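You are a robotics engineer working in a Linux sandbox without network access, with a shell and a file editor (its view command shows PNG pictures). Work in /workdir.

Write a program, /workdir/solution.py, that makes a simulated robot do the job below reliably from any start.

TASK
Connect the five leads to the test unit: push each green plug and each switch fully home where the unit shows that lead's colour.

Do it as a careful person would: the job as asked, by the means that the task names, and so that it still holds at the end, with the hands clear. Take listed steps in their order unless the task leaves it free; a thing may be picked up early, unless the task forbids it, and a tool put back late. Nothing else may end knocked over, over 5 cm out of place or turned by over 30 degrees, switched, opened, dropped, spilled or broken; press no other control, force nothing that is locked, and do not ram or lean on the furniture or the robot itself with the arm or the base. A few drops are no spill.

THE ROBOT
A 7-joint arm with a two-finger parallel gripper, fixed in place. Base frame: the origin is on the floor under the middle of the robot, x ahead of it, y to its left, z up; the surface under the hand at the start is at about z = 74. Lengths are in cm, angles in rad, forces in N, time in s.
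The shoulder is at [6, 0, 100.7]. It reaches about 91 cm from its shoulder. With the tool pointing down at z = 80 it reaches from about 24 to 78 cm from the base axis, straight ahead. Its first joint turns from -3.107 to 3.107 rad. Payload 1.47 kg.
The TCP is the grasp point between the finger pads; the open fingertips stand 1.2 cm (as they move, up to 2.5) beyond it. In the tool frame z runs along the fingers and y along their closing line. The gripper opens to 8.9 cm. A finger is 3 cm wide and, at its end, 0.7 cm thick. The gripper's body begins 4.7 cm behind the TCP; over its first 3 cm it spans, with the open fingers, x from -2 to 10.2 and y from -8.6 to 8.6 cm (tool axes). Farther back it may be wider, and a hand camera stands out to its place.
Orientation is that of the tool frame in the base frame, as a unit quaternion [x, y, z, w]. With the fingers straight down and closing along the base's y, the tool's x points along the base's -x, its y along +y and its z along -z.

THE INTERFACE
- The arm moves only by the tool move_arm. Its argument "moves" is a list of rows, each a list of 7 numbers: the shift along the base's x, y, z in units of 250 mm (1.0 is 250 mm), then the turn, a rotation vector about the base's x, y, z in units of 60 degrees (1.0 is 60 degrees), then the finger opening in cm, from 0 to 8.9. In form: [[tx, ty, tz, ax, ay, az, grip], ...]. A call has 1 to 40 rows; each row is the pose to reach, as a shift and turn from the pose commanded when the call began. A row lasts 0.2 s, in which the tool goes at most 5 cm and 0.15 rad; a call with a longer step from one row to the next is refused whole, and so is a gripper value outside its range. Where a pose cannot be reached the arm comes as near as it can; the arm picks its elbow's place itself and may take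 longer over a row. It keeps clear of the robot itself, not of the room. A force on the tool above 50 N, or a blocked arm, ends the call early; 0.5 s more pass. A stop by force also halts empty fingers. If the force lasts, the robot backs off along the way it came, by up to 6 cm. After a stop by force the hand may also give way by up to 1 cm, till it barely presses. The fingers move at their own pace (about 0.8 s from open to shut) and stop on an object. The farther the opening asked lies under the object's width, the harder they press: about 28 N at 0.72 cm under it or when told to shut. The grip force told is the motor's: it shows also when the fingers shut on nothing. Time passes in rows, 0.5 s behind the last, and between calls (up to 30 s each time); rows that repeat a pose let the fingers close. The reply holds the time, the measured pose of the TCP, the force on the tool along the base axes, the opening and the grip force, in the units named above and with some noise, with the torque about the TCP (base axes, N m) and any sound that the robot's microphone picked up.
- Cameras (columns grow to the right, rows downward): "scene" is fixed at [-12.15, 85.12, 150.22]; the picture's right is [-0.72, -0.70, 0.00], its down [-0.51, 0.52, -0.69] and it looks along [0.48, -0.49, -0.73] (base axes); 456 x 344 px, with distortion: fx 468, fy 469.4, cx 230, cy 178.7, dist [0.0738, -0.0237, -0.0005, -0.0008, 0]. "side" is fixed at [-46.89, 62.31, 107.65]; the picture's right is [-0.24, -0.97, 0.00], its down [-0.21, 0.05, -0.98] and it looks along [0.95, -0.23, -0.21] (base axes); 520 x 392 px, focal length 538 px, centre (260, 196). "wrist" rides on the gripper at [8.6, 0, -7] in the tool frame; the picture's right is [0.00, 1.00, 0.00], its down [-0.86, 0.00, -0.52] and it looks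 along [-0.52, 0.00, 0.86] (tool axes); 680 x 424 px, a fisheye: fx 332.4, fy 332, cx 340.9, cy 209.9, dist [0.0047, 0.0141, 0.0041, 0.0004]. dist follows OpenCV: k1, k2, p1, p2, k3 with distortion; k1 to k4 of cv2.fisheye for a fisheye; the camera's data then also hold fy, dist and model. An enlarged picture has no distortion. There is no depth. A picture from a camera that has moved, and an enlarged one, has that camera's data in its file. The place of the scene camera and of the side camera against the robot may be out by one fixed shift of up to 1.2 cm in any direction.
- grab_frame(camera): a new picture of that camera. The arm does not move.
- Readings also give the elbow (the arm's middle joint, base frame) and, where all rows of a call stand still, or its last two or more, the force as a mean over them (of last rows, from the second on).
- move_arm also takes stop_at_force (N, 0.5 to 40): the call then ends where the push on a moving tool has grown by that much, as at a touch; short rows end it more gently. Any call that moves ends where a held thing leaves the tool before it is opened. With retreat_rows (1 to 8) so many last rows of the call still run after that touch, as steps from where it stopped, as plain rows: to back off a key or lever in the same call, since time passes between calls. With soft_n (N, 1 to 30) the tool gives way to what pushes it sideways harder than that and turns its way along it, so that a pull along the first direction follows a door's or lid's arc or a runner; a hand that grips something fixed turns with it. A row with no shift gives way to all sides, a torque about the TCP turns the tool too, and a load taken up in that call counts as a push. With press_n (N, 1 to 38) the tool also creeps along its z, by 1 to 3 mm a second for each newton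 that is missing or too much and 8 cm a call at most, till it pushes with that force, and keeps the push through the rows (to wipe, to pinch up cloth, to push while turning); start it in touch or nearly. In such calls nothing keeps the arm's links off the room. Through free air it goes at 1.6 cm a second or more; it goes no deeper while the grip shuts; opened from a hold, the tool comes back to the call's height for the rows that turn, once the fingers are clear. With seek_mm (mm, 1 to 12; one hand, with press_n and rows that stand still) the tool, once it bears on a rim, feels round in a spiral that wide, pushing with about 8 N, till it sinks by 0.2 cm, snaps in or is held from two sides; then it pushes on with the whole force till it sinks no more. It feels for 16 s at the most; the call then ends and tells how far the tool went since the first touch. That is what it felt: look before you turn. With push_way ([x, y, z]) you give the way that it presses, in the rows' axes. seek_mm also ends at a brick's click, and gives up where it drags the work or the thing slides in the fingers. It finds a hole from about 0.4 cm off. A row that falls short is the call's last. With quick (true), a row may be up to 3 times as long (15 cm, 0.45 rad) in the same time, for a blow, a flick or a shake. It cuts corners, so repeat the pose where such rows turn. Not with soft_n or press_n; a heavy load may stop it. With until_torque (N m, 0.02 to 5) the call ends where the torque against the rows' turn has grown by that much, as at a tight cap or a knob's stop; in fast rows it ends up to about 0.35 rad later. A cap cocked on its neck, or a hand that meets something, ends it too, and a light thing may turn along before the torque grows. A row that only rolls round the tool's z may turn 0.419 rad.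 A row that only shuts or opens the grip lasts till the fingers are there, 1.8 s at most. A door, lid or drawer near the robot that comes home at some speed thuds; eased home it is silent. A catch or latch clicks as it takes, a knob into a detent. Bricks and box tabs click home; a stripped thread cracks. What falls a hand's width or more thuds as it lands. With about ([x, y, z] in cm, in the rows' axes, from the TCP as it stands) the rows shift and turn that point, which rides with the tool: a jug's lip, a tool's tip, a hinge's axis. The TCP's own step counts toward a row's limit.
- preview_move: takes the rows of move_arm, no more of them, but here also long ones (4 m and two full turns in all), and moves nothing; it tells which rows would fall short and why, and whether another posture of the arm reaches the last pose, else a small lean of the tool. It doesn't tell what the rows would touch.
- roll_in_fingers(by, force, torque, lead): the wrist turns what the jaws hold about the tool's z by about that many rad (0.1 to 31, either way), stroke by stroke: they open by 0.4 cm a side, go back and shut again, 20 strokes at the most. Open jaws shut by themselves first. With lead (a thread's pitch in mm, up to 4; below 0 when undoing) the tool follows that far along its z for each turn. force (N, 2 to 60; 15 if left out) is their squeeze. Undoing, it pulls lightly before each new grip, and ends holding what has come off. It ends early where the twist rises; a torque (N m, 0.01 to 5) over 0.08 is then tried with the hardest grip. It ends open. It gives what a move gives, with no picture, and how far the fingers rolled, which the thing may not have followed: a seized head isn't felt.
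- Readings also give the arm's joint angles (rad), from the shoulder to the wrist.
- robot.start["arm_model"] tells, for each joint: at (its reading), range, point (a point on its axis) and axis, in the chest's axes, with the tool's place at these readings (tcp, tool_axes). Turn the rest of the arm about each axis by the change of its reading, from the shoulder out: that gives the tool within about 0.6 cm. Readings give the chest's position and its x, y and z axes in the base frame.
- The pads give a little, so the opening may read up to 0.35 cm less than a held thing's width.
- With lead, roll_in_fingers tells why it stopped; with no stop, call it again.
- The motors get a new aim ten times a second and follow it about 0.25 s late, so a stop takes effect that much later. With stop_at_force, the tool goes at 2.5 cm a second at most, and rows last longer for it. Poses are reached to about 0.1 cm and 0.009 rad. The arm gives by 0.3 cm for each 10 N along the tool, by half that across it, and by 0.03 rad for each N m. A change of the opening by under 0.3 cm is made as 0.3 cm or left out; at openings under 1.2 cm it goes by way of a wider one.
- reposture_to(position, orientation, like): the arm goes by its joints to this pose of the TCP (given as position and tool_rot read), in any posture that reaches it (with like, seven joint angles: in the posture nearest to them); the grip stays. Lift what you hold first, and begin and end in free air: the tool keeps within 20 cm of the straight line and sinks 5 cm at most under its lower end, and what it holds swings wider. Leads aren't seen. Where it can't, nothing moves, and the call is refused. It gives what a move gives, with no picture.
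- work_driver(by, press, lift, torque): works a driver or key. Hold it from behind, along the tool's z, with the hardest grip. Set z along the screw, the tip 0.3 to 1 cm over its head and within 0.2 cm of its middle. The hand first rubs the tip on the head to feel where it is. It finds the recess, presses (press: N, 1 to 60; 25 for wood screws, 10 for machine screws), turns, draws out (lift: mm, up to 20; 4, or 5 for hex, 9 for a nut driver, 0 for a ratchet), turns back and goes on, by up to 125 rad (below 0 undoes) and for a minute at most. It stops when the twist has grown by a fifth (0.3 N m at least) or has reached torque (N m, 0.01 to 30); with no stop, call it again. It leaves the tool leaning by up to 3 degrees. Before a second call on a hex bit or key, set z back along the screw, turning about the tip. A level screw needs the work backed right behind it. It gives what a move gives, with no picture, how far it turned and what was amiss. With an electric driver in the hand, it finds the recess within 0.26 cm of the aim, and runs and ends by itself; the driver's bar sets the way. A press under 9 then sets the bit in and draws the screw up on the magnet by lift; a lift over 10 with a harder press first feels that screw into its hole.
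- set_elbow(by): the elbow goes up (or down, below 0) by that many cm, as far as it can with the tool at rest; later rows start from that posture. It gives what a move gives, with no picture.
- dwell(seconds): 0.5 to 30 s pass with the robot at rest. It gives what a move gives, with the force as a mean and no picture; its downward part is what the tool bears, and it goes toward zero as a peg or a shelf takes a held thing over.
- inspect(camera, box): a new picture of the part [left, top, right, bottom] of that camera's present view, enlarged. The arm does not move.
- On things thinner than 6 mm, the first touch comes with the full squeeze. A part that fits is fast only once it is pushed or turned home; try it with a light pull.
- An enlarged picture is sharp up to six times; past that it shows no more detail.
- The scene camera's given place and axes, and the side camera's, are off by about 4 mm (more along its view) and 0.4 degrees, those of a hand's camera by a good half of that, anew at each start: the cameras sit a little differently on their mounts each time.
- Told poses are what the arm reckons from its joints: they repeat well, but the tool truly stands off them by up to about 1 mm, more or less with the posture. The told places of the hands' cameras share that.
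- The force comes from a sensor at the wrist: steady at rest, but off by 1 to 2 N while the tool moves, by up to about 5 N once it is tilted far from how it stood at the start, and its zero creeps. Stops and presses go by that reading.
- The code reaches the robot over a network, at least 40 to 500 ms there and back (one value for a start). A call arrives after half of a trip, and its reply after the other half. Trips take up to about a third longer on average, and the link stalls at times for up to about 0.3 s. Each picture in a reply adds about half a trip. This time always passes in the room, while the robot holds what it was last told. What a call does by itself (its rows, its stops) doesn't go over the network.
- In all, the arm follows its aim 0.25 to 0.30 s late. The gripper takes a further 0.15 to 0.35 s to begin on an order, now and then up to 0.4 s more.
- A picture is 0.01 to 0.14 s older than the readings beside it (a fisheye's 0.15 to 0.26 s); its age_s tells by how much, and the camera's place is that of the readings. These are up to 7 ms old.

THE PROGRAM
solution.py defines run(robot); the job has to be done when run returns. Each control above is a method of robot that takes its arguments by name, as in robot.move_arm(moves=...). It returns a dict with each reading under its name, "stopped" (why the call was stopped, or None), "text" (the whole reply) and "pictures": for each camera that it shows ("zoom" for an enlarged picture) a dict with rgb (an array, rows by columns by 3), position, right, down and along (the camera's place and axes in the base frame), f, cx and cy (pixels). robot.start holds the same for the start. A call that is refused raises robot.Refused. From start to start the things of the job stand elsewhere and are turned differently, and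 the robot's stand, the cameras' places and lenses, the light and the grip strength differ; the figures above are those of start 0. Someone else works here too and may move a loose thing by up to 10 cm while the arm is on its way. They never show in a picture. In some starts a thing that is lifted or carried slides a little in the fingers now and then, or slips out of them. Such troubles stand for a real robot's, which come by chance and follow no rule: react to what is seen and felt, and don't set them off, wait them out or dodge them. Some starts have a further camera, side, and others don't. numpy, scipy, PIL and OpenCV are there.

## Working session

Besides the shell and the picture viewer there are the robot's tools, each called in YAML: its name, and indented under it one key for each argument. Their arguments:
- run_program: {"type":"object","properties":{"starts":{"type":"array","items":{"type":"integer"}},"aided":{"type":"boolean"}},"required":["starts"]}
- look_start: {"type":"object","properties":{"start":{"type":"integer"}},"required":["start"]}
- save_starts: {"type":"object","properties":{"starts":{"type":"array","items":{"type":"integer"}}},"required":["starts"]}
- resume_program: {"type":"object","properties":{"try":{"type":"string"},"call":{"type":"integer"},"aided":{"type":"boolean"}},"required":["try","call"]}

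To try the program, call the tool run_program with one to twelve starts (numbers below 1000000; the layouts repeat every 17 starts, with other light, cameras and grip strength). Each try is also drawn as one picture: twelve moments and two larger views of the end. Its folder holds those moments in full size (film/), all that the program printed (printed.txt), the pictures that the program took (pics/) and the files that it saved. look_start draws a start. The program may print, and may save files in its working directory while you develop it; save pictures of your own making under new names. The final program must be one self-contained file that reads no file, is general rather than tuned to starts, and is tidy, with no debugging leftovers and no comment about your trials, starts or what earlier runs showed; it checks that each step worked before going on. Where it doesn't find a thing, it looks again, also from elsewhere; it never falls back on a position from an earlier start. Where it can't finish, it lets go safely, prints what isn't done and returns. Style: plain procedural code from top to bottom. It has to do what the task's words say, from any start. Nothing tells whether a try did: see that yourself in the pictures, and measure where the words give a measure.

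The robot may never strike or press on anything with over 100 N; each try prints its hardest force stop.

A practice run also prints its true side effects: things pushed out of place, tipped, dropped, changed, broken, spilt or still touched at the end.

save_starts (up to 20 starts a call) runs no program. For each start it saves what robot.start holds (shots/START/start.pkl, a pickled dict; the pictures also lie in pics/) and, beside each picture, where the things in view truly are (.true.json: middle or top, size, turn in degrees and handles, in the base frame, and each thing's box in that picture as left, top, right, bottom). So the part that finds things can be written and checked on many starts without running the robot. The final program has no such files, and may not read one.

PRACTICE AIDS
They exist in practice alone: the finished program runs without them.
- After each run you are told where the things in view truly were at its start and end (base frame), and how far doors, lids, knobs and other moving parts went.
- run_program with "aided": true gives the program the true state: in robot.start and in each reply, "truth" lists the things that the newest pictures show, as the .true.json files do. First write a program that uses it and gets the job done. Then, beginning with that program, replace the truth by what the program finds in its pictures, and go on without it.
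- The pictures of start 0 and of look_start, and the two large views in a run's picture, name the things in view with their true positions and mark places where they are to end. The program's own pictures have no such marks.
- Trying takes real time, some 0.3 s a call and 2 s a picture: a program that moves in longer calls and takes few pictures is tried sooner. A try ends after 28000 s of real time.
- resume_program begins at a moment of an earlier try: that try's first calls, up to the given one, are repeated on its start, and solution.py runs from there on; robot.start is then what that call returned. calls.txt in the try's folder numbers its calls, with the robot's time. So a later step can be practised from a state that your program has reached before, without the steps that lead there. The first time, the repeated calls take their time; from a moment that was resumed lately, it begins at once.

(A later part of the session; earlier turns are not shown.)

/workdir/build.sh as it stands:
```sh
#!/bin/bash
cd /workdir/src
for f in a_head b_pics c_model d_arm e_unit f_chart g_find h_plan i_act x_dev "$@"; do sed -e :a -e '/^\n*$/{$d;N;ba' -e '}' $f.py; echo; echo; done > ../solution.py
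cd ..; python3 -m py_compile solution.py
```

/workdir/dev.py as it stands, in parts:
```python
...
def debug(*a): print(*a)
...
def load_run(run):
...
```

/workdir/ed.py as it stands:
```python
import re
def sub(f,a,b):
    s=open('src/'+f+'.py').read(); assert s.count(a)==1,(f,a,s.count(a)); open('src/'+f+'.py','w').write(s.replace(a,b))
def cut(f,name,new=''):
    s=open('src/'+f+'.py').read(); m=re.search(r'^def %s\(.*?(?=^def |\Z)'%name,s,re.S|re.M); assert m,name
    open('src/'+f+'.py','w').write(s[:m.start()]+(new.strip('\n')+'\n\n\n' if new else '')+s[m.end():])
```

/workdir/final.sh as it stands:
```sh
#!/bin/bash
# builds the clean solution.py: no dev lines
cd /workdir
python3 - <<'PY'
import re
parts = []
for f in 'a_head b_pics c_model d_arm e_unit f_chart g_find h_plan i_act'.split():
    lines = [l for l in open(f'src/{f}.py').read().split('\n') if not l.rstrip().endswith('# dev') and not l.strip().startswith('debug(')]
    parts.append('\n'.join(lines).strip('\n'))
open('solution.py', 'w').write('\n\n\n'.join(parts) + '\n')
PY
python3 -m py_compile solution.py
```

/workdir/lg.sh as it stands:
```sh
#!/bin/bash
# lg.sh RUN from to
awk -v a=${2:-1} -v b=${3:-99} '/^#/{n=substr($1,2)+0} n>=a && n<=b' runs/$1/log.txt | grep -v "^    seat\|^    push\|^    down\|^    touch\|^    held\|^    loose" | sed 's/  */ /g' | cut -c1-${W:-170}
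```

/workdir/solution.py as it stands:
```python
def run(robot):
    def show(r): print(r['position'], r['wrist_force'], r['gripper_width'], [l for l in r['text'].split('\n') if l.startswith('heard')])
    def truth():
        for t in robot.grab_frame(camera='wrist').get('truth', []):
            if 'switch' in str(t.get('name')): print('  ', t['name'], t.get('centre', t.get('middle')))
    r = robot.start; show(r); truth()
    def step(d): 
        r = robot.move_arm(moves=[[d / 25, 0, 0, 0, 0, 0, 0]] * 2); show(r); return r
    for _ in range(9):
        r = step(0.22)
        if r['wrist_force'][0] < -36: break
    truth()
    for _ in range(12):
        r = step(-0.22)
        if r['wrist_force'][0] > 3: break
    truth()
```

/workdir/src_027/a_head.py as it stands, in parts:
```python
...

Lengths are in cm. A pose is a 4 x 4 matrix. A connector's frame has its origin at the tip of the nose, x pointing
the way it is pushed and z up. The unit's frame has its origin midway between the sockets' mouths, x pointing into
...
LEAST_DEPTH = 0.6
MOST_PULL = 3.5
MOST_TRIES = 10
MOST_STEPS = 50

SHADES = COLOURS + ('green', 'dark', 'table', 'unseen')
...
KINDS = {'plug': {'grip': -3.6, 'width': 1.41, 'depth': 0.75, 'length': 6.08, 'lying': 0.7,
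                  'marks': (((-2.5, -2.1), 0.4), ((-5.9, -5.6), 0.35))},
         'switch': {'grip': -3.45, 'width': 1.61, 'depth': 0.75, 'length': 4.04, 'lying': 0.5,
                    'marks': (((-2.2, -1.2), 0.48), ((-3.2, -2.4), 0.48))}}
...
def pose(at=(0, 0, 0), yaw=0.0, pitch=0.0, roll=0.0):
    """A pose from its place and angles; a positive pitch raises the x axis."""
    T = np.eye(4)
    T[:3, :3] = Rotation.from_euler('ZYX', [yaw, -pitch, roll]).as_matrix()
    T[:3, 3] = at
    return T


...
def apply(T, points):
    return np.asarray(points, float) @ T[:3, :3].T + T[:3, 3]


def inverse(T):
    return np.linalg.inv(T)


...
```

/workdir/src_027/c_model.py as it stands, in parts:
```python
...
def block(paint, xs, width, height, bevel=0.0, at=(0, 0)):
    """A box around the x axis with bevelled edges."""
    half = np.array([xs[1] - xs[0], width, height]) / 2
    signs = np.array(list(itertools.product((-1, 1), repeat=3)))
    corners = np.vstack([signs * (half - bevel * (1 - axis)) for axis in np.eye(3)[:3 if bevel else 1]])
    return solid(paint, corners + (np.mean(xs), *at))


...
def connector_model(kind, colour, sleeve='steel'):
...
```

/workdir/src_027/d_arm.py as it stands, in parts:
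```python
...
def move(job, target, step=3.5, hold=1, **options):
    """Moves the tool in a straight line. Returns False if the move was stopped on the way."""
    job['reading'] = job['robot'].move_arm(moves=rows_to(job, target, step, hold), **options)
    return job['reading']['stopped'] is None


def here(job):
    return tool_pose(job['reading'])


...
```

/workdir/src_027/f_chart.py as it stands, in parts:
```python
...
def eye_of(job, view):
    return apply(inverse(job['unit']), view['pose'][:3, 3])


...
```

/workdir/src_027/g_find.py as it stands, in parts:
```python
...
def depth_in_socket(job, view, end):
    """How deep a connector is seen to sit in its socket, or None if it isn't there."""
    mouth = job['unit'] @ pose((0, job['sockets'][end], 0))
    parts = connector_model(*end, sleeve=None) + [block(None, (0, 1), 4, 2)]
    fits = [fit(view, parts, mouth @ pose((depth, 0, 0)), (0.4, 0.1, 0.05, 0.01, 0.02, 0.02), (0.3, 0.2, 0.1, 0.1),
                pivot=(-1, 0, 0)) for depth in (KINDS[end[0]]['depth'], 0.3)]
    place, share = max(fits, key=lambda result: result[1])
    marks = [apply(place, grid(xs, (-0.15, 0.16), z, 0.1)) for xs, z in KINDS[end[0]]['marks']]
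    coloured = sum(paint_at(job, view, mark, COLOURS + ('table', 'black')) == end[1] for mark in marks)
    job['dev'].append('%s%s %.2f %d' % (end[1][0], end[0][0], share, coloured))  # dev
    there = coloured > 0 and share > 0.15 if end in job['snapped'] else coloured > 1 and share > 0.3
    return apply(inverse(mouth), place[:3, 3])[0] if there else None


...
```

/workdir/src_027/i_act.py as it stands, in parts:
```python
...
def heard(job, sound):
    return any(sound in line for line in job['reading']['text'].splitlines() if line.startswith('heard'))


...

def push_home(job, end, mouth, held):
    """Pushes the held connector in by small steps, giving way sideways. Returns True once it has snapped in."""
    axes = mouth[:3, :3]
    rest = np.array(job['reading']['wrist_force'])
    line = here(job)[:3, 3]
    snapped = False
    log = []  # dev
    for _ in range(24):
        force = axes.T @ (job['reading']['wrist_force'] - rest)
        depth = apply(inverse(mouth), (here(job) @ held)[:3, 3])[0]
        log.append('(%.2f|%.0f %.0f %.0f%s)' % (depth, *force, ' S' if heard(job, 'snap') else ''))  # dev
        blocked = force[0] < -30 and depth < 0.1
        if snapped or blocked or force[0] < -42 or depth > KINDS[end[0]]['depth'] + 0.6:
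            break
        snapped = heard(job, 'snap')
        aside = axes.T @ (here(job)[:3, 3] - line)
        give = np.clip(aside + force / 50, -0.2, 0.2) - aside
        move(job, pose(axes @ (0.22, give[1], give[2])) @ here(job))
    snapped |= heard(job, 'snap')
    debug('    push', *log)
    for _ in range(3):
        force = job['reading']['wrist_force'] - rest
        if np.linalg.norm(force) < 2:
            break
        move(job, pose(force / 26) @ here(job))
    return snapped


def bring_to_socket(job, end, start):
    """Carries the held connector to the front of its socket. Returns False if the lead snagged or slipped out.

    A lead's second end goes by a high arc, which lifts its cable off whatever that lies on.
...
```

```bash
cd /workdir; cat > fix3.py <<'EOF'
from ed import *
cut('i_act','push_home','''
def push_home(job, end, mouth, held):
    """Pushes the held connector in by small steps, giving way sideways. Returns True if it snapped in.

    The snap may come a little short of the stop, so the push goes on until it has grown well beyond that.
    """
    axes = mouth[:3, :3]
    rest = np.array(job['reading']['wrist_force'])
    line = here(job)[:3, 3]
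    force, snapped, enough = np.zeros(3), False, MOST_PUSH
    log = []  # dev
    for _ in range(28):
        aside = axes.T @ (here(job)[:3, 3] - line)
        give = np.clip(aside + force / 50, -0.2, 0.2) - aside
        move(job, pose(axes @ (0.22, give[1], give[2])) @ here(job))
        force = axes.T @ (job['reading']['wrist_force'] - rest)
        push, depth = -force[0], apply(inverse(mouth), (here(job) @ held)[:3, 3])[0]
        log.append('(%.2f|%.0f %.0f %.0f%s)' % (depth, *force, ' S' if heard(job, 'snap') else ''))  # dev
        if heard(job, 'snap'):
            snapped, enough = True, min(enough, push + SEATING_PUSH)
        blocked = push > 30 and depth < 0.1
        if blocked or push > enough or depth > KINDS[end[0]]['depth'] + 0.7:
            break
    debug('    push', *log)
    for _ in range(4):
        force = job['reading']['wrist_force'] - rest
        if np.linalg.norm(force) < 2:
            break
        move(job, pose(force / 26) @ here(job))
    return snapped
''')
sub('a_head','MOST_PULL = 3.5\n','MOST_PULL = 3.5\nMOST_PUSH = 42.0\nSEATING_PUSH = 14.0\n')
sub('a_head','Lengths are in cm. A pose is','Lengths are in cm, angles in rad and forces in N. A pose is')
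EOF
python3 fix3.py; sed -n 1,8p src/a_head.py; cat > t_e.py <<'EOF'
exec(open('dev.py').read())
run=sys.argv[1]; job,out=load_run(run); end=('plug','red')
for o in out:
    if o[0]=='survey' and end in o[4]:
        v=min(o[2],key=lambda v:np.linalg.norm(eye_of(job,v)-(-5,23.5,0))); mouth=job['unit']@pose((0,23.5,0)); parts=connector_model(*end,sleeve=None)+[block(None,(0,1),4,2)]
        print(o[1],eye_of(job,v).round(1),[(round(apply(inverse(mouth),p[:3,3])[0].item(),2),round(s.item(),2)) for p,s in (fit(v,parts,mouth@pose((d,0,0)),(0.4,0.1,0.05,0.01,0.02,0.02),(0.3,0.2,0.1,0.1),pivot=(-1,0,0)) for d in (0.75,0.3))])
EOF
python3 t_e.py runs/027_start98
```

```text
"""Connect the five leads to the test unit.

Lengths are in cm, angles in rad and forces in N. A pose is a 4 x 4 matrix. A connector's frame has its origin at the tip of the nose, x pointing
the way it is pushed and z up. The unit's frame has its origin midway between the sockets' mouths, x pointing into
the unit, y to the left and z up. The hand works with its camera on the side of the connector's nose.
"""
import collections
import itertools
6 [-6.5 19.2 21.8] [(0.84, 0.22), (0.4, 0.18)]
7 [-6.5 19.1 21.7] [(0.77, 0.17), (0.35, 0.2)]
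8 [-6.5 19.2 21.7] [(0.78, 0.21), (0.36, 0.15)]
9 [-6.4 19.2 21.6] [(0.78, 0.22), (0.34, 0.18)]
10 [-6.4 19.1 21.7] [(0.76, 0.24), (0.35, 0.14)]
11 [-6.5 19.2 21.7] [(0.76, 0.21), (0.34, 0.17)]
12 [-6.5 19.3 21.8] [(0.77, 0.21), (0.38, 0.14)]
13 [-6.5 19.1 21.8] [(0.78, 0.2), (0.38, 0.15)]
14 [-6.5 19.2 21.7] [(0.76, 0.23), (0.35, 0.19)]
15 [-6.5 19.1 21.7] [(0.79, 0.19), (0.34, 0.2)]
16 [-6.5 19.2 21.6] [(0.79, 0.21), (0.37, 0.16)]
17 [-6.5 19.1 21.6] [(0.78, 0.22), (0.37, 0.19)]
18 [-6.5 19.1 21.7] [(0.76, 0.21), (0.36, 0.16)]
19 [-6.6 19.2 21.7] [(0.8, 0.21), (0.4, 0.15)]
```

```bash
cd /workdir; cat > fix4.py <<'EOF'
from ed import *
sub('a_head','''Lengths are in cm, angles in rad and forces in N. A pose is a 4 x 4 matrix. A connector's frame has its origin at the tip of the nose, x pointing
the way it is pushed and z up. The unit's frame has its origin midway between the sockets' mouths, x pointing into
the unit, y to the left and z up. The hand works with its camera on the side of the connector's nose.
''','''Lengths are in cm, angles in rad and forces in N. A pose is a 4 x 4 matrix. A connector's frame has its origin at the
tip of the nose, x pointing the way it is pushed and z up. The unit's frame has its origin midway between the sockets'
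mouths, x pointing into the unit, y to the left and z up. The hand works with its camera on the side of the nose.
''')
sub('g_find','''    fits = [fit(view, parts, mouth @ pose((depth, 0, 0)), (0.4, 0.1, 0.05, 0.01, 0.02, 0.02), (0.3, 0.2, 0.1, 0.1),
                pivot=(-1, 0, 0)) for depth in (KINDS[end[0]]['depth'], 0.3)]
    place, share = max(fits, key=lambda result: result[1])
''','''    home, proud = (fit(view, parts, mouth @ pose((depth, 0, 0)), (0.4, 0.1, 0.05, 0.01, 0.02, 0.02),
                       (0.3, 0.2, 0.1, 0.1), pivot=(-1, 0, 0)) for depth in (KINDS[end[0]]['depth'], 0.3))
    place, share = proud if proud[1] > home[1] + 0.05 else home
''')
EOF
python3 fix4.py; ./build.sh
```

```text
(no output)
```

run_program:
  starts: [104,105,107,108,109,110,111,112]
  aided: false

```text
start 104: the program ran to its end; ended at 1387 s after 705 calls; force stops 0; side effects: none; picture: runs/029_start104/film.png
truly, at the start (base frame, cm): white test lead middle [11.9, 48.7, 74.3]; white lead plug middle [21.4, 56.7, 74.7], turned -62.0 degrees; white lead switch middle [24.7, 52.8, 74.5], turned -62.0 degrees; red test lead middle [30.5, 46.6, 74.3]; red lead plug middle [33.0, 58.8, 74.7], turned -24.0 degrees; red lead switch middle [38.1, 57.8, 74.5], turned -24.0 degrees; orange test lead middle [33.1, 35.8, 74.3]; orange lead plug middle [37.5, 47.4, 74.7], turned -33.0 degrees; orange lead switch middle [42.3, 45.6, 74.5], turned -33.0 degrees; blue test lead middle [41.1, 27.0, 74.3]; blue lead plug middle [44.9, 38.8, 74.7], turned -30.0 degrees; blue lead switch middle [49.8, 37.3, 74.5], turned -30.0 degrees; yellow test lead middle [48.9, 19.1, 74.3]; yellow lead plug middle [53.7, 30.6, 74.7], turned -35.0 degrees; yellow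 lead switch middle [58.4, 28.7, 74.5], turned -35.0 degrees
truly, at the end (base frame, cm): white test lead middle [39.9, 42.1, 76.0]; white lead plug middle [39.8, 57.5, 78.0], turned -45.0 degrees; white lead switch middle [56.2, 42.7, 78.0], turned -45.0 degrees; red test lead middle [34.6, 50.6, 75.8]; red lead plug middle [29.3, 68.1, 77.9], turned -44.0 degrees; red lead switch middle [52.6, 46.3, 78.0], turned -45.0 degrees; orange test lead middle [46.0, 37.4, 75.9]; orange lead plug middle [43.4, 54.0, 77.9], turned -45.0 degrees; orange lead switch middle [63.2, 35.6, 78.0], turned -45.0 degrees; blue test lead middle [33.0, 49.2, 75.7]; blue lead plug middle [32.8, 64.6, 78.0], turned -45.0 degrees; blue lead switch middle [49.1, 49.8, 78.0], turned -45.0 degrees; yellow test lead middle [41.7, 43.6, 76.1]; yellow lead plug middle [36.3, 61.0, 78.0], turned -45.0 degrees; yellow lead switch middle [59.7, 39.2, 78.0], turned -45.0 degrees; yellow tray middle [17.0, 77.1, 75.2], turned -45.0 degrees
All five leads are connected.

start 105: the program ran to its end; ended at 1651 s after 736 calls; force stops 0; side effects: none; picture: runs/029_start105/film.png
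truly, at the start (base frame, cm): white test lead middle [38.7, 19.7, 74.3]; white lead plug middle [48.7, 27.1, 74.7], turned -66.0 degrees; white lead switch middle [51.8, 22.9, 74.5], turned -66.0 degrees; red test lead middle [39.3, 11.8, 74.3]; red lead plug middle [50.7, 16.9, 74.7], turned -78.0 degrees; red lead switch middle [52.7, 12.2, 74.5], turned -78.0 degrees; orange test lead middle [42.3, 2.1, 74.3]; orange lead plug middle [54.5, 5.0, 74.7], turned -89.0 degrees; orange lead switch middle [55.7, 0.0, 74.5], turned -89.0 degrees; blue test lead middle [37.2, -6.7, 74.3]; blue lead plug middle [49.3, -3.8, 74.7], turned -88.0 degrees; blue lead switch middle [50.5, -8.7, 74.5], turned -88.0 degrees; yellow test lead middle [44.3, -26.8, 74.3]; yellow lead plug middle [55.0, -20.4, 74.7], turned -71.0 degrees; yellow lead switch middle [57.6, -24.8, 74.5], turned -71.0 degrees
truly, at the end (base frame, cm): white test lead middle [48.1, 1.5, 75.8]; white lead plug middle [58.8, 12.5, 78.0], turned -90.0 degrees; white lead switch middle [59.9, -9.5, 78.0], turned -90.0 degrees; red test lead middle [50.3, 11.3, 76.1]; red lead plug middle [58.8, 27.5, 78.0], turned -90.0 degrees; red lead switch middle [59.9, -4.5, 78.0], turned -90.0 degrees; orange test lead middle [49.0, -6.1, 75.7]; orange lead plug middle [58.8, 7.5, 77.9], turned -90.0 degrees; orange lead switch middle [59.9, -19.5, 78.0], turned -90.0 degrees; blue test lead middle [48.0, 11.5, 75.9]; blue lead plug middle [58.8, 22.5, 78.0], turned -90.0 degrees; blue lead switch middle [59.9, 0.5, 78.0], turned -90.0 degrees; yellow test lead middle [50.2, 1.4, 76.5]; yellow lead plug middle [58.8, 17.5, 78.0], turned -90.0 degrees; yellow lead switch middle [59.9, -14.5, 78.0], turned -90.0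 degrees; yellow tray middle [56.5, 42.5, 75.2], turned -90.0 degrees
All five leads are connected.

start 107: the program ran to its end; ended at 1276 s after 667 calls; force stops 0; side effects: none; picture: runs/029_start107/film.png
truly, at the start (base frame, cm): white test lead middle [19.2, 51.1, 74.3]; white lead plug middle [29.0, 58.7, 74.7], turned -64.0 degrees; white lead switch middle [32.2, 54.7, 74.5], turned -64.0 degrees; red test lead middle [31.8, 42.8, 74.3]; red lead plug middle [38.1, 53.5, 74.7], turned -42.0 degrees; red lead switch middle [42.5, 51.0, 74.5], turned -42.0 degrees; orange test lead middle [39.2, 37.6, 74.3]; orange lead plug middle [46.7, 47.6, 74.7], turned -49.0 degrees; orange lead switch middle [50.8, 44.5, 74.5], turned -49.0 degrees; blue test lead middle [47.1, 28.3, 74.3]; blue lead plug middle [52.9, 39.3, 74.7], turned -40.0 degrees; blue lead switch middle [57.5, 36.9, 74.5], turned -40.0 degrees; yellow test lead middle [49.3, 14.3, 74.3]; yellow lead plug middle [53.7, 26.0, 74.7], turned -33.0 degrees; yellow lead switch middle [58.5, 24.2, 74.5], turned -33.0 degrees
truly, at the end (base frame, cm): white test lead middle [43.5, 38.5, 75.9]; white lead plug middle [43.4, 54.0, 78.0], turned -45.0 degrees; white lead switch middle [59.7, 39.2, 78.0], turned -45.0 degrees; red test lead middle [38.2, 47.2, 75.9]; red lead plug middle [32.8, 64.6, 78.0], turned -45.0 degrees; red lead switch middle [56.2, 42.7, 77.9], turned -45.0 degrees; orange test lead middle [49.5, 33.8, 75.9]; orange lead plug middle [46.9, 50.4, 78.0], turned -45.0 degrees; orange lead switch middle [66.8, 32.1, 78.0], turned -45.0 degrees; blue test lead middle [36.5, 45.6, 75.7]; blue lead plug middle [36.3, 61.0, 78.0], turned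 -45.0 degrees; blue lead switch middle [52.6, 46.3, 78.0], turned -45.0 degrees; yellow test lead middle [45.2, 40.1, 76.0]; yellow lead plug middle [39.8, 57.5, 77.9], turned -45.0 degrees; yellow lead switch middle [63.2, 35.6, 78.0], turned -45.0 degrees; yellow tray middle [20.5, 73.5, 75.2], turned -45.0 degrees
All five leads are connected.

start 108: the program ran to its end; ended at 2158 s after 954 calls; force stops 0; side effects: none; picture: runs/029_start108/film.png
truly, at the start (base frame, cm): white test lead middle [31.7, 23.2, 74.3]; white lead plug middle [44.1, 24.2, 74.7], turned -97.0 degrees; white lead switch middle [44.5, 19.1, 74.5], turned -97.0 degrees; red test lead middle [37.2, 14.1, 74.3]; red lead plug middle [49.5, 12.4, 74.7], turned -110.0 degrees; red lead switch middle [48.8, 7.3, 74.5], turned -110.0 degrees; orange test lead middle [33.5, 1.9, 74.3]; orange lead plug middle [45.9, 2.5, 74.7], turned -99.0 degrees; orange lead switch middle [46.2, -2.6, 74.5], turned -99.0 degrees; blue test lead middle [34.4, -14.6, 74.3]; blue lead plug middle [45.3, -8.4, 74.7], turned -73.0 degrees; blue lead switch middle [47.8, -12.9, 74.5], turned -73.0 degrees; yellow test lead middle [34.7, -24.5, 74.3]; yellow lead plug middle [46.8, -21.7, 74.7], turned -89.0 degrees; yellow lead switch middle [48.0, -26.6, 74.5], turned -89.0 degrees
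truly, at the end (base frame, cm): white test lead middle [43.1, -3.5, 75.7]; white lead plug middle [53.8, 7.5, 78.0], turned -90.0 degrees; white lead switch middle [54.9, -14.5, 78.0], turned -90.0 degrees; red test lead middle [45.3, 6.3, 76.0]; red lead plug middle [53.8, 22.5, 78.0], turned -89.0 degrees; red lead switch middle [54.9, -9.5, 78.0], turned -90.0 degrees; orange test lead middle [43.9, -11.5, 75.9]; orange lead plug middle [53.8, 2.5, 78.0], turned -90.0 degrees; orange lead switch middle [54.9, -24.5, 78.0], turned -90.0 degrees; blue test lead middle [43.1, 6.5, 75.7]; blue lead plug middle [53.8, 17.5, 77.9], turned -90.0 degrees; blue lead switch middle [54.9, -4.5, 78.0], turned -90.0 degrees; yellow test lead middle [45.2, -3.6, 76.4]; yellow lead plug middle [53.8, 12.5, 78.0], turned -90.0 degrees; yellow lead switch middle [54.9, -19.5, 78.0], turned -90.0 degrees; yellow tray middle [51.5, 37.5, 75.2], turned -90.0 degrees
All five leads are connected.

start 109: the program ran to its end; ended at 1295 s after 688 calls; force stops 0; side effects: none; picture: runs/029_start109/film.png
truly, at the start (base frame, cm): white test lead middle [34.9, 19.5, 74.3]; white lead plug middle [47.3, 20.7, 74.7], turned -96.0 degrees; white lead switch middle [47.8, 15.7, 74.5], turned -96.0 degrees; red test lead middle [40.9, 7.6, 74.3]; red lead plug middle [52.7, 11.5, 74.7], turned -84.0 degrees; red lead switch middle [54.3, 6.6, 74.5], turned -84.0 degrees; orange test lead middle [42.0, 0.5, 74.3]; orange lead plug middle [54.3, 2.6, 74.7], turned -92.0 degrees; orange lead switch middle [55.2, -2.4, 74.5], turned -92.0 degrees; blue test lead middle [36.6, -13.9, 74.3]; blue lead plug middle [47.7, -7.7, 74.7], turned -73.0 degrees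; blue lead switch middle [49.9, -12.3, 74.5], turned -73.0 degrees; yellow test lead middle [30.7, -16.3, 74.3]; yellow lead plug middle [42.3, -11.8, 74.7], turned -89.0 degrees; yellow lead switch middle [44.3, -17.5, 74.5], turned -81.0 degrees
truly, at the end (base frame, cm): white test lead middle [48.0, -3.5, 76.0]; white lead plug middle [58.8, 7.5, 78.0], turned -90.0 degrees; white lead switch middle [59.9, -14.5, 78.0], turned -90.0 degrees; red test lead middle [50.3, 6.4, 75.9]; red lead plug middle [58.8, 22.5, 78.0], turned -90.0 degrees; red lead switch middle [59.9, -9.5, 78.0], turned -90.0 degrees; orange test lead middle [48.9, -11.1, 75.9]; orange lead plug middle [58.8, 2.5, 78.0], turned -90.0 degrees; orange lead switch middle [59.9, -24.5, 78.0], turned -90.0 degrees; blue test lead middle [48.0, 6.5, 75.7]; blue lead plug middle [58.8, 17.5, 78.0], turned -90.0 degrees; blue lead switch middle [59.9, -4.5, 78.0], turned -90.0 degrees; yellow test lead middle [50.3, -3.6, 76.2]; yellow lead plug middle [58.8, 12.5, 78.0], turned -90.0 degrees; yellow lead switch middle [59.9, -19.5, 78.0], turned -90.0 degrees; yellow tray middle [56.5, 37.5, 75.2], turned -90.0 degrees
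All five leads are connected.

start 110: the program ran to its end; ended at 1384 s after 745 calls; force stops 0; side effects: none; picture: runs/029_start110/film.png
truly, at the start (base frame, cm): white test lead middle [33.8, 26.6, 74.3]; white lead plug middle [46.3, 26.6, 74.7], turned -102.0 degrees; white lead switch middle [46.3, 21.5, 74.5], turned -102.0 degrees; red test lead middle [32.6, 12.8, 74.3]; red lead plug middle [44.4, 16.7, 74.7], turned -84.0 degrees; red lead switch middle [46.0, 11.8, 74.5], turned -84.0 degrees; orange test lead middle [37.0, 5.3, 74.3]; orange lead plug middle [49.2, 8.0, 74.7], turned -90.0 degrees; orange lead switch middle [50.3, 3.0, 74.5], turned -90.0 degrees; blue test lead middle [33.6, -4.6, 74.4]; blue lead plug middle [45.7, -1.6, 74.7], turned -91.0 degrees; blue lead switch middle [47.0, -7.5, 74.6], turned -91.0 degrees; yellow test lead middle [35.9, -9.6, 74.3]; yellow lead plug middle [48.0, -12.3, 74.7], turned -112.0 degrees; yellow lead switch middle [47.0, -17.4, 74.5], turned -115.0 degrees
truly, at the end (base frame, cm): white test lead middle [43.0, 1.5, 76.0]; white lead plug middle [53.8, 12.5, 78.0], turned -90.0 degrees; white lead switch middle [54.9, -9.5, 78.0], turned -90.0 degrees; red test lead middle [45.4, 11.3, 75.8]; red lead plug middle [53.8, 27.5, 78.0], turned -90.0 degrees; red lead switch middle [54.9, -4.5, 78.0], turned -90.0 degrees; orange test lead middle [43.9, -6.1, 75.9]; orange lead plug middle [53.8, 7.5, 78.0], turned -90.0 degrees; orange lead switch middle [54.9, -19.5, 78.0], turned -90.0 degrees; blue test lead middle [43.1, 11.5, 75.7]; blue lead plug middle [53.8, 22.5, 78.0], turned -90.0 degrees; blue lead switch middle [54.9, 0.5, 78.0], turned -90.0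 degrees; yellow test lead middle [45.3, 1.4, 76.1]; yellow lead plug middle [53.8, 17.5, 78.0], turned -89.0 degrees; yellow lead switch middle [54.9, -14.5, 78.0], turned -90.0 degrees; yellow tray middle [51.5, 42.5, 75.2], turned -90.0 degrees
All five leads are connected.

start 111: the program ran to its end; ended at 1524 s after 677 calls; force stops 0; side effects: none; picture: runs/029_start111/film.png
truly, at the start (base frame, cm): white test lead middle [10.1, 60.8, 74.3]; white lead plug middle [21.4, 66.3, 74.7], turned -76.0 degrees; white lead switch middle [23.6, 61.6, 74.5], turned -76.0 degrees; red test lead middle [26.3, 40.0, 74.3]; red lead plug middle [28.9, 52.2, 74.7], turned -24.0 degrees; red lead switch middle [33.9, 51.2, 74.5], turned -24.0 degrees; orange test lead middle [33.6, 30.7, 74.4]; orange lead plug middle [35.3, 43.1, 74.7], turned -20.0 degrees; orange lead switch middle [40.4, 42.4, 74.5], turned -21.0 degrees; blue test lead middle [35.1, 27.5, 74.3]; blue lead plug middle [42.0, 37.9, 74.7], turned -43.0 degrees; blue lead switch middle [46.2, 35.1, 74.5], turned -43.0 degrees; yellow test lead middle [40.3, 18.8, 74.3]; yellow lead plug middle [46.3, 29.7, 74.7], turned -41.0 degrees; yellow lead switch middle [50.8, 27.2, 74.5], turned -41.0 degrees
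truly, at the end (base frame, cm): white test lead middle [36.4, 38.5, 76.0]; white lead plug middle [36.3, 54.0, 77.9], turned -45.0 degrees; white lead switch middle [52.6, 39.2, 78.0], turned -45.0 degrees; red test lead middle [31.0, 47.2, 75.7]; red lead plug middle [25.7, 64.5, 78.0], turned -44.0 degrees; red lead switch middle [49.1, 42.7, 78.0], turned -45.0 degrees; orange test lead middle [42.5, 33.8, 75.9]; orange lead plug middle [39.8, 50.4, 77.9], turned -45.0 degrees; orange lead switch middle [59.7, 32.1, 78.0], turned -45.0 degrees; blue test lead middle [29.6, 45.6, 75.5]; blue lead plug middle [29.2, 61.0, 78.0], turned -45.0 degrees; blue lead switch middle [45.5, 46.3, 78.0], turned -45.0 degrees; yellow test lead middle [38.2, 40.1, 76.0]; yellow lead plug middle [32.8, 57.5, 78.0], turned -45.0 degrees; yellow lead switch middle [56.2, 35.6, 78.0], turned -45.0 degrees; yellow tray middle [13.4, 73.5, 75.2], turned -45.0 degrees
All five leads are connected.

start 112: the program ran to its end; ended at 1436 s after 767 calls; force stops 0; side effects: none; picture: runs/029_start112/film.png
truly, at the start (base frame, cm): white test lead middle [21.0, 37.9, 74.3]; white lead plug middle [27.9, 48.3, 74.7], turned -46.0 degrees; white lead switch middle [32.2, 45.4, 74.5], turned -45.0 degrees; red test lead middle [31.3, 43.0, 74.3]; red lead plug middle [38.2, 53.7, 74.7], turned -44.0 degrees; red lead switch middle [41.8, 50.9, 74.5], turned -44.0 degrees; orange test lead middle [34.9, 31.3, 74.3]; orange lead plug middle [40.9, 42.3, 74.7], turned -40.0 degrees; orange lead switch middle [45.4, 39.9, 74.5], turned -41.0 degrees; blue test lead middle [36.9, 39.9, 74.4]; blue lead plug middle [46.1, 48.4, 74.7], turned -56.0 degrees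; blue lead switch middle [49.5, 44.6, 74.5], turned -60.0 degrees; yellow test lead middle [59.9, 17.3, 74.3]; yellow lead plug middle [63.5, 29.2, 74.7], turned -29.0 degrees; yellow lead switch middle [68.4, 27.7, 74.5], turned -29.0 degrees
truly, at the end (base frame, cm): white test lead middle [43.5, 38.6, 75.8]; white lead plug middle [43.4, 54.0, 77.9], turned -45.0 degrees; white lead switch middle [59.7, 39.2, 78.0], turned -45.0 degrees; red test lead middle [38.1, 47.1, 76.0]; red lead plug middle [32.8, 64.6, 78.0], turned -44.0 degrees; red lead switch middle [56.1, 42.7, 78.0], turned -45.0 degrees; orange test lead middle [49.5, 33.9, 75.8]; orange lead plug middle [46.9, 50.4, 77.9], turned -45.0 degrees; orange lead switch middle [66.8, 32.1, 78.0], turned -45.0 degrees; blue test lead middle [36.5, 45.6, 75.9]; blue lead plug middle [36.3, 61.0, 78.0], turned -45.0 degrees; blue lead switch middle [52.6, 46.3, 78.0], turned -46.0 degrees; yellow test lead middle [45.1, 40.0, 76.5]; yellow lead plug middle [39.9, 57.5, 78.0], turned -45.0 degrees; yellow lead switch middle [63.2, 35.6, 78.0], turned -45.0 degrees; yellow tray middle [20.5, 73.5, 75.2], turned -45.0 degrees
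All five leads are connected.
```

```bash
cd /workdir; rm -rf src_029; cp -r src src_029; ./final.sh; ./sm.sh 029; python3 - <<'EOF'
import glob,re,numpy as np,collections
R=collections.defaultdict(list)
for f in sorted(glob.glob('runs/029_*/log.txt')):
    L=open(f).read().split('\n'); last=[l for l in L if l.startswith('#')][-1]; fin=dict(re.findall(r'([A-Z][ps]) (\d\.\d+)',last)); e=None
    for l in L:
        t=l.split()
        if t and t[0]=='CONNECT': e=t[1]
        if t and t[0]=='push':
            s=re.findall(r'\((-?[\d.]+)\|(-?\d+) (-?\d+) (-?\d+)( S)?\)',l); k=[i for i,x in enumerate(s) if x[4]][0]
            d=[float(x[0]) for x in s]; F=[-int(x[1]) for x in s]
            R[e[1]].append((F[k],F[-1],int(s[-1][2]),int(s[-1][3]),d[k],d[-1],float(fin[e]),len(s)))
for k,v in R.items():
    a=np.array(v,float); print(k,len(a)); print(np.percentile(a,[0,50,100],axis=0).round(2))
EOF
```

```text
029 104 [17] dOp dWs dBp dWp dOs Rp 6:nosnap Rs dWs Bp Bs Yp Ys Op Os Wp Ws
029 105 [19] dBp dBs dYp Op Os dWs dWs dWs dWp Rp Rs Wp 13:lost(Bp) Ws Bp Bs Yp Ys
029 107 [17] dOp dWs dBp dWp dOs dWs Rp Rs Bp Bs Yp Ys Op Os Wp Ws
029 108 [27] dOp 2:lost(Op) dWs 4:lost(Op) dOs dBp dOs 8:lost(Op) dOs 10:lost(Op) dWs 12:lost(Op) dWp 14:lost(Op) Rp 16:lost(Op) 17:(Rs s1.0 p-17 r18) Rs 17:nosnap 17:nosnap dOp Bp Bs Wp Ws Yp Ys Op Os
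029 109 [17] dOp dWs dWp dOs dBp dWs Rp Rs Bp Bs Yp Ys Op Os Wp Ws
029 110 [19] dOp dWs dBp dWp dOs dOs dWs dOs Rp Rs Bp Bs Yp Ys Op Os Wp Ws
029 111 [18] dOp dOs dWs dBp dWs Rp 7:(Rs s1.0 p5 r92) 7:(Rs s0.92 p4 r93) dRs 7:leaning Rs Bp 9:!stopped Bs dOp Yp Ys Op Os Wp Ws
029 112 [23] dBs dBp dYp dOp dOp Op Os dWs dWp Rp 11:lost(Bp) Rs 13:lost(Bp) dRs 15:lost(Bp) Rs Bp Bs Wp Ws Yp YsTraceback (most recent call last):
  File "<stdin>", line 9, in <module>
IndexError: list index out of range
```

```bash
cd /workdir; ./lg.sh 029_start104 6 6 | grep "held\|push" | cut -c1-420;  ./lg.sh 029_start108 17 17 | cut -c1-420; ./lg.sh 029_start111 9 9 | grep -v loose | cut -c1-200 | head -12
```

```text
#17 call 384 t 868 in: Rp 0.79 | lost: []
 Rs score 0.99 share 1.0 [-23.82 -10.09 -2.47] [-78.05 -16.56 17.98]
 CONNECT Rs call 387 behind 3.45 clutter 0.0
 grip 899.6 [-23.8 -9.79 -0.83] F [-0.3, -0.4, -0.2] w 1.6 
 straighten [-0.1 -0.25 -0.44 2.56 0.09 0.56 -0.62] [-0.38 -0.23 -0.16 2.55 0.22 0.56 -0.71] 0.02
 straighten [-0.2 -0.34 0.7 2.59 0.15 0.55 0.39] [ 0.39 -0.27 0.1 2.59 -0.21 0.56 0.65] 0.06
#9 call 253 t 562 in: Rp 0.82 Rs 0.83 | lost: []
 order byow 0.0
 Bp score 1.0 share 0.99 [-15.03 -9.27 -3.24] [ 7.23 -0.26 -0.16]
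 CONNECT Bp call 256 behind 3.6 clutter 0.0
 grip 588.8 [-15.17 -9.17 -1.04] F [-0.3, -0.2, 0.3] w 1.4 
 LIFT (-29 -7 103°) (-28 4 74°) (-22 13 46°) (-17 17 32°) (-12 18 17°)
 !! stopped 601.7 [-26.51 -13.78 16.63] F [-0.6, -0.2, 0.0] w 1.4 19: the force on the tool changed by as 
```

```bash
cd /workdir; cat lg.sh; grep -B1 "push" runs/029_start104/log.txt | head -5 | cut -c1-450; echo; grep -A16 "CONNECT Rs" runs/029_start108/log.txt | grep "held\|push" | cut -c1-450; python3 - <<'EOF'
import glob,re,numpy as np,collections
R=collections.defaultdict(list)
for f in sorted(glob.glob('runs/029_*/log.txt')):
    L=open(f).read().split('\n'); last=[l for l in L if l.startswith('#')][-1]; fin=dict(re.findall(r'([A-Z][ps]) (\d\.\d+)',last)); e=None
    for l in L:
        t=l.split()
        if t and t[0]=='CONNECT': e=t[1]
        if t and t[0]=='push' and ' S)' in l:
            s=re.findall(r'\((-?[\d.]+)\|(-?\d+) (-?\d+) (-?\d+)( S)?\)',l); k=[i for i,x in enumerate(s) if x[4]][0]
            d=[float(x[0]) for x in s]; F=[-int(x[1]) for x in s]
            R[e[1]].append((F[k],F[-1],int(s[-1][2]),int(s[-1][3]),d[k],d[-1],float(fin[e]),len(s)))
np.set_printoptions(suppress=True)
for k,v in R.items():
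    a=np.array(v,float); print(k,len(a)); print(np.percentile(a,[0,50,100],axis=0).round(2))
EOF
```

```text
#!/bin/bash
# lg.sh RUN from to
awk -v a=${2:-1} -v b=${3:-99} '/^#/{n=substr($1,2)+0} n>=a && n<=b' runs/$1/log.txt | grep -v "^    seat\|^    push\|^    down\|^    touch\|^    held\|^    loose" | sed 's/  */ /g' | cut -c1-${W:-170}
    held 1.0 [-0.25  0.01  0.26] [0.5  2.59 8.41]
    push (-0.16|-0 0 -0) (-0.10|-1 1 0) (-0.09|-1 2 0) (-0.06|-2 3 0) (-0.03|-1 3 0) (-0.05|-0 4 0) (-0.05|-0 4 0) (-0.04|-2 3 1) (-0.04|-2 3 1) (-0.04|-2 4 1) (-0.04|-2 4 0) (-0.04|-2 3 1) (-0.04|-2 3 0) (0.04|-3 3 1) (0.04|-3 3 1) (0.06|-2 4 0) (0.06|-2 4 0) (0.09|-5 3 2) (0.09|-5 3 2) (0.14|-6 2 1) (0.15|-6 2 1) (0.15|-6 2 1) (0.15|-6 2 1) (0.20|-8 2 2) (0.20|-8 1 2) (0.27|-10 1 2) (0.27|-10 1 3) (0.27|-9 3 2)
    held 1.0 [ 0.02  0.04 -0.01] [-0.48 -0.74  0.41]
    push (-0.17|-0 -0 -0) (0.02|-2 -0 1) (0.13|-5 -1 2) (0.21|-7 -0 2) (0.22|-9 -1 3) (0.22|-8 -1 2) (0.33|-7 2 1) (0.43|-10 0 2) (0.43|-10 -0 2) (0.48|-10 1 2) (0.68|-10 1 1 S) (0.68|-10 1 1) (0.71|-9 2 1) (0.71|-9 2 1) (0.72|-8 4 -0) (0.72|-8 4 -1) (0.72|-12 3 2) (0.72|-13 2 2) (0.73|-14 2 2) (0.73|-14 2 1) (0.73|-16 2 2) (0.73|-20 1 3) (0.73|-20 1 3) (0.72|-20 2 2) (0.72|-20 2 2) (0.72|-20 3 2) (0.72|-20 2 2) (0.70|-18 4 1)
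--

    held 0.87 [-0.36  0.06  0.54] [ 1.32 15.19 -9.29]
    push (-0.16|0 0 -0) (0.06|-1 1 1) (0.15|-3 0 2) (0.15|-9 1 5) (0.15|-13 1 5) (0.15|-16 1 5) (0.14|-20 1 7) (0.15|-21 1 5) (0.15|-25 1 6) (0.17|-28 1 7) (0.18|-32 1 6) (0.19|-33 0 5) (0.25|-35 0 4) (0.30|-36 -0 4) (0.40|-35 -1 3) (0.44|-37 0 5) (0.44|-37 -0 6) (0.43|-37 -0 6) (0.44|-38 -1 7) (0.44|-40 0 9) (0.45|-3 0 2) (0.45|-7 1 4) (0.48|-11 1 6) (0.48|-14 2 6) (0.48|-17 2 6) (0.48|-20 2 6) (0.46|-26 2 7) (0.46|-28 1 5)
    held 0.88 [-0.36  0.01  0.31] [ 2.17 11.82 -4.15]
    push (-0.16|-0 -0 0) (-0.03|-2 -0 0) (-0.03|-7 1 2) (-0.03|-11 0 3) (-0.03|-14 1 3) (-0.02|-18 2 5) (-0.02|-21 2 6) (-0.02|-24 2 6) (-0.02|-29 2 6) (-0.01|-32 2 6)
    held 0.95 [-0.03 -0.   -0.25] [ 1.14 -4.5  -2.76]
    push (-0.07|0 0 -0) (-0.02|-3 -0 1) (-0.02|-7 1 2) (-0.02|-13 1 5) (-0.02|-15 -0 4) (0.29|-12 0 0) (0.37|-14 1 1) (0.45|-16 0 2) (0.45|-21 1 5) (0.80|-17 1 0 S) (0.80|-23 1 4) (0.81|-26 1 4) (0.81|-31 1 6) (0.82|-33 0 4)
p 40
[[ 8.   18.   -3.   -2.    0.59  0.7   0.73  9.  ]
 [14.   28.5  -1.5   3.5   0.72  0.84  0.8  12.5 ]
 [20.   33.    4.    6.    0.8   1.78  0.92 28.  ]]
s 40
[[ 8.   23.   -1.    3.    0.67  0.8   0.76 10.  ]
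 [11.5  26.5   1.    5.    0.8   0.85  0.82 12.  ]
 [17.   33.    3.    6.    0.85  1.08  0.87 14.  ]]
```

```bash
cd /workdir && ls && wc -l solution.py && awk 'length>120' solution.py; grep -n "dev\|debug\|say(" solution.py; cat final.sh; diff -r src src_029 && echo same
```

```text
__pycache__
ba.pkl
ba.py
ba2.py
build.sh
dev.py
dims.pkl
ed.py
final.sh
fing.py
fitlib.py
fix2.py
fix3.py
fix4.py
lg.sh
lib0.py
mont.py
pics
runs
shots
sm.sh
solution.py
solution_024.txt
src
src_014
src_016
src_019
src_023
src_024
src_027
src_029
start0
t_all.py
t_b.py
t_c.py
t_cal.py
t_cal2.py
t_d.py
t_e.py
t_fk.py
t_g.py
t_h.py
t_k.py
t_l.py
t_m.py
t_o.py
t_p.py
t_q.py
t_r.py
t_s.py
t_t.py
t_unit.py
t_v.py
t_w.py
t_x.py
t_z.py
tidy1.py
tmp
top.py
tri.py
util.py
1450 solution.py
#!/bin/bash
# builds the clean solution.py: no dev lines
cd /workdir
python3 - <<'PY'
import re
parts = []
for f in 'a_head b_pics c_model d_arm e_unit f_chart g_find h_plan i_act'.split():
    lines = [l for l in open(f'src/{f}.py').read().split('\n') if not l.rstrip().endswith('# dev') and not l.strip().startswith('debug(')]
    parts.append('\n'.join(lines).strip('\n'))
open('solution.py', 'w').write('\n\n\n'.join(parts) + '\n')
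PY
python3 -m py_compile solution.py
same
```

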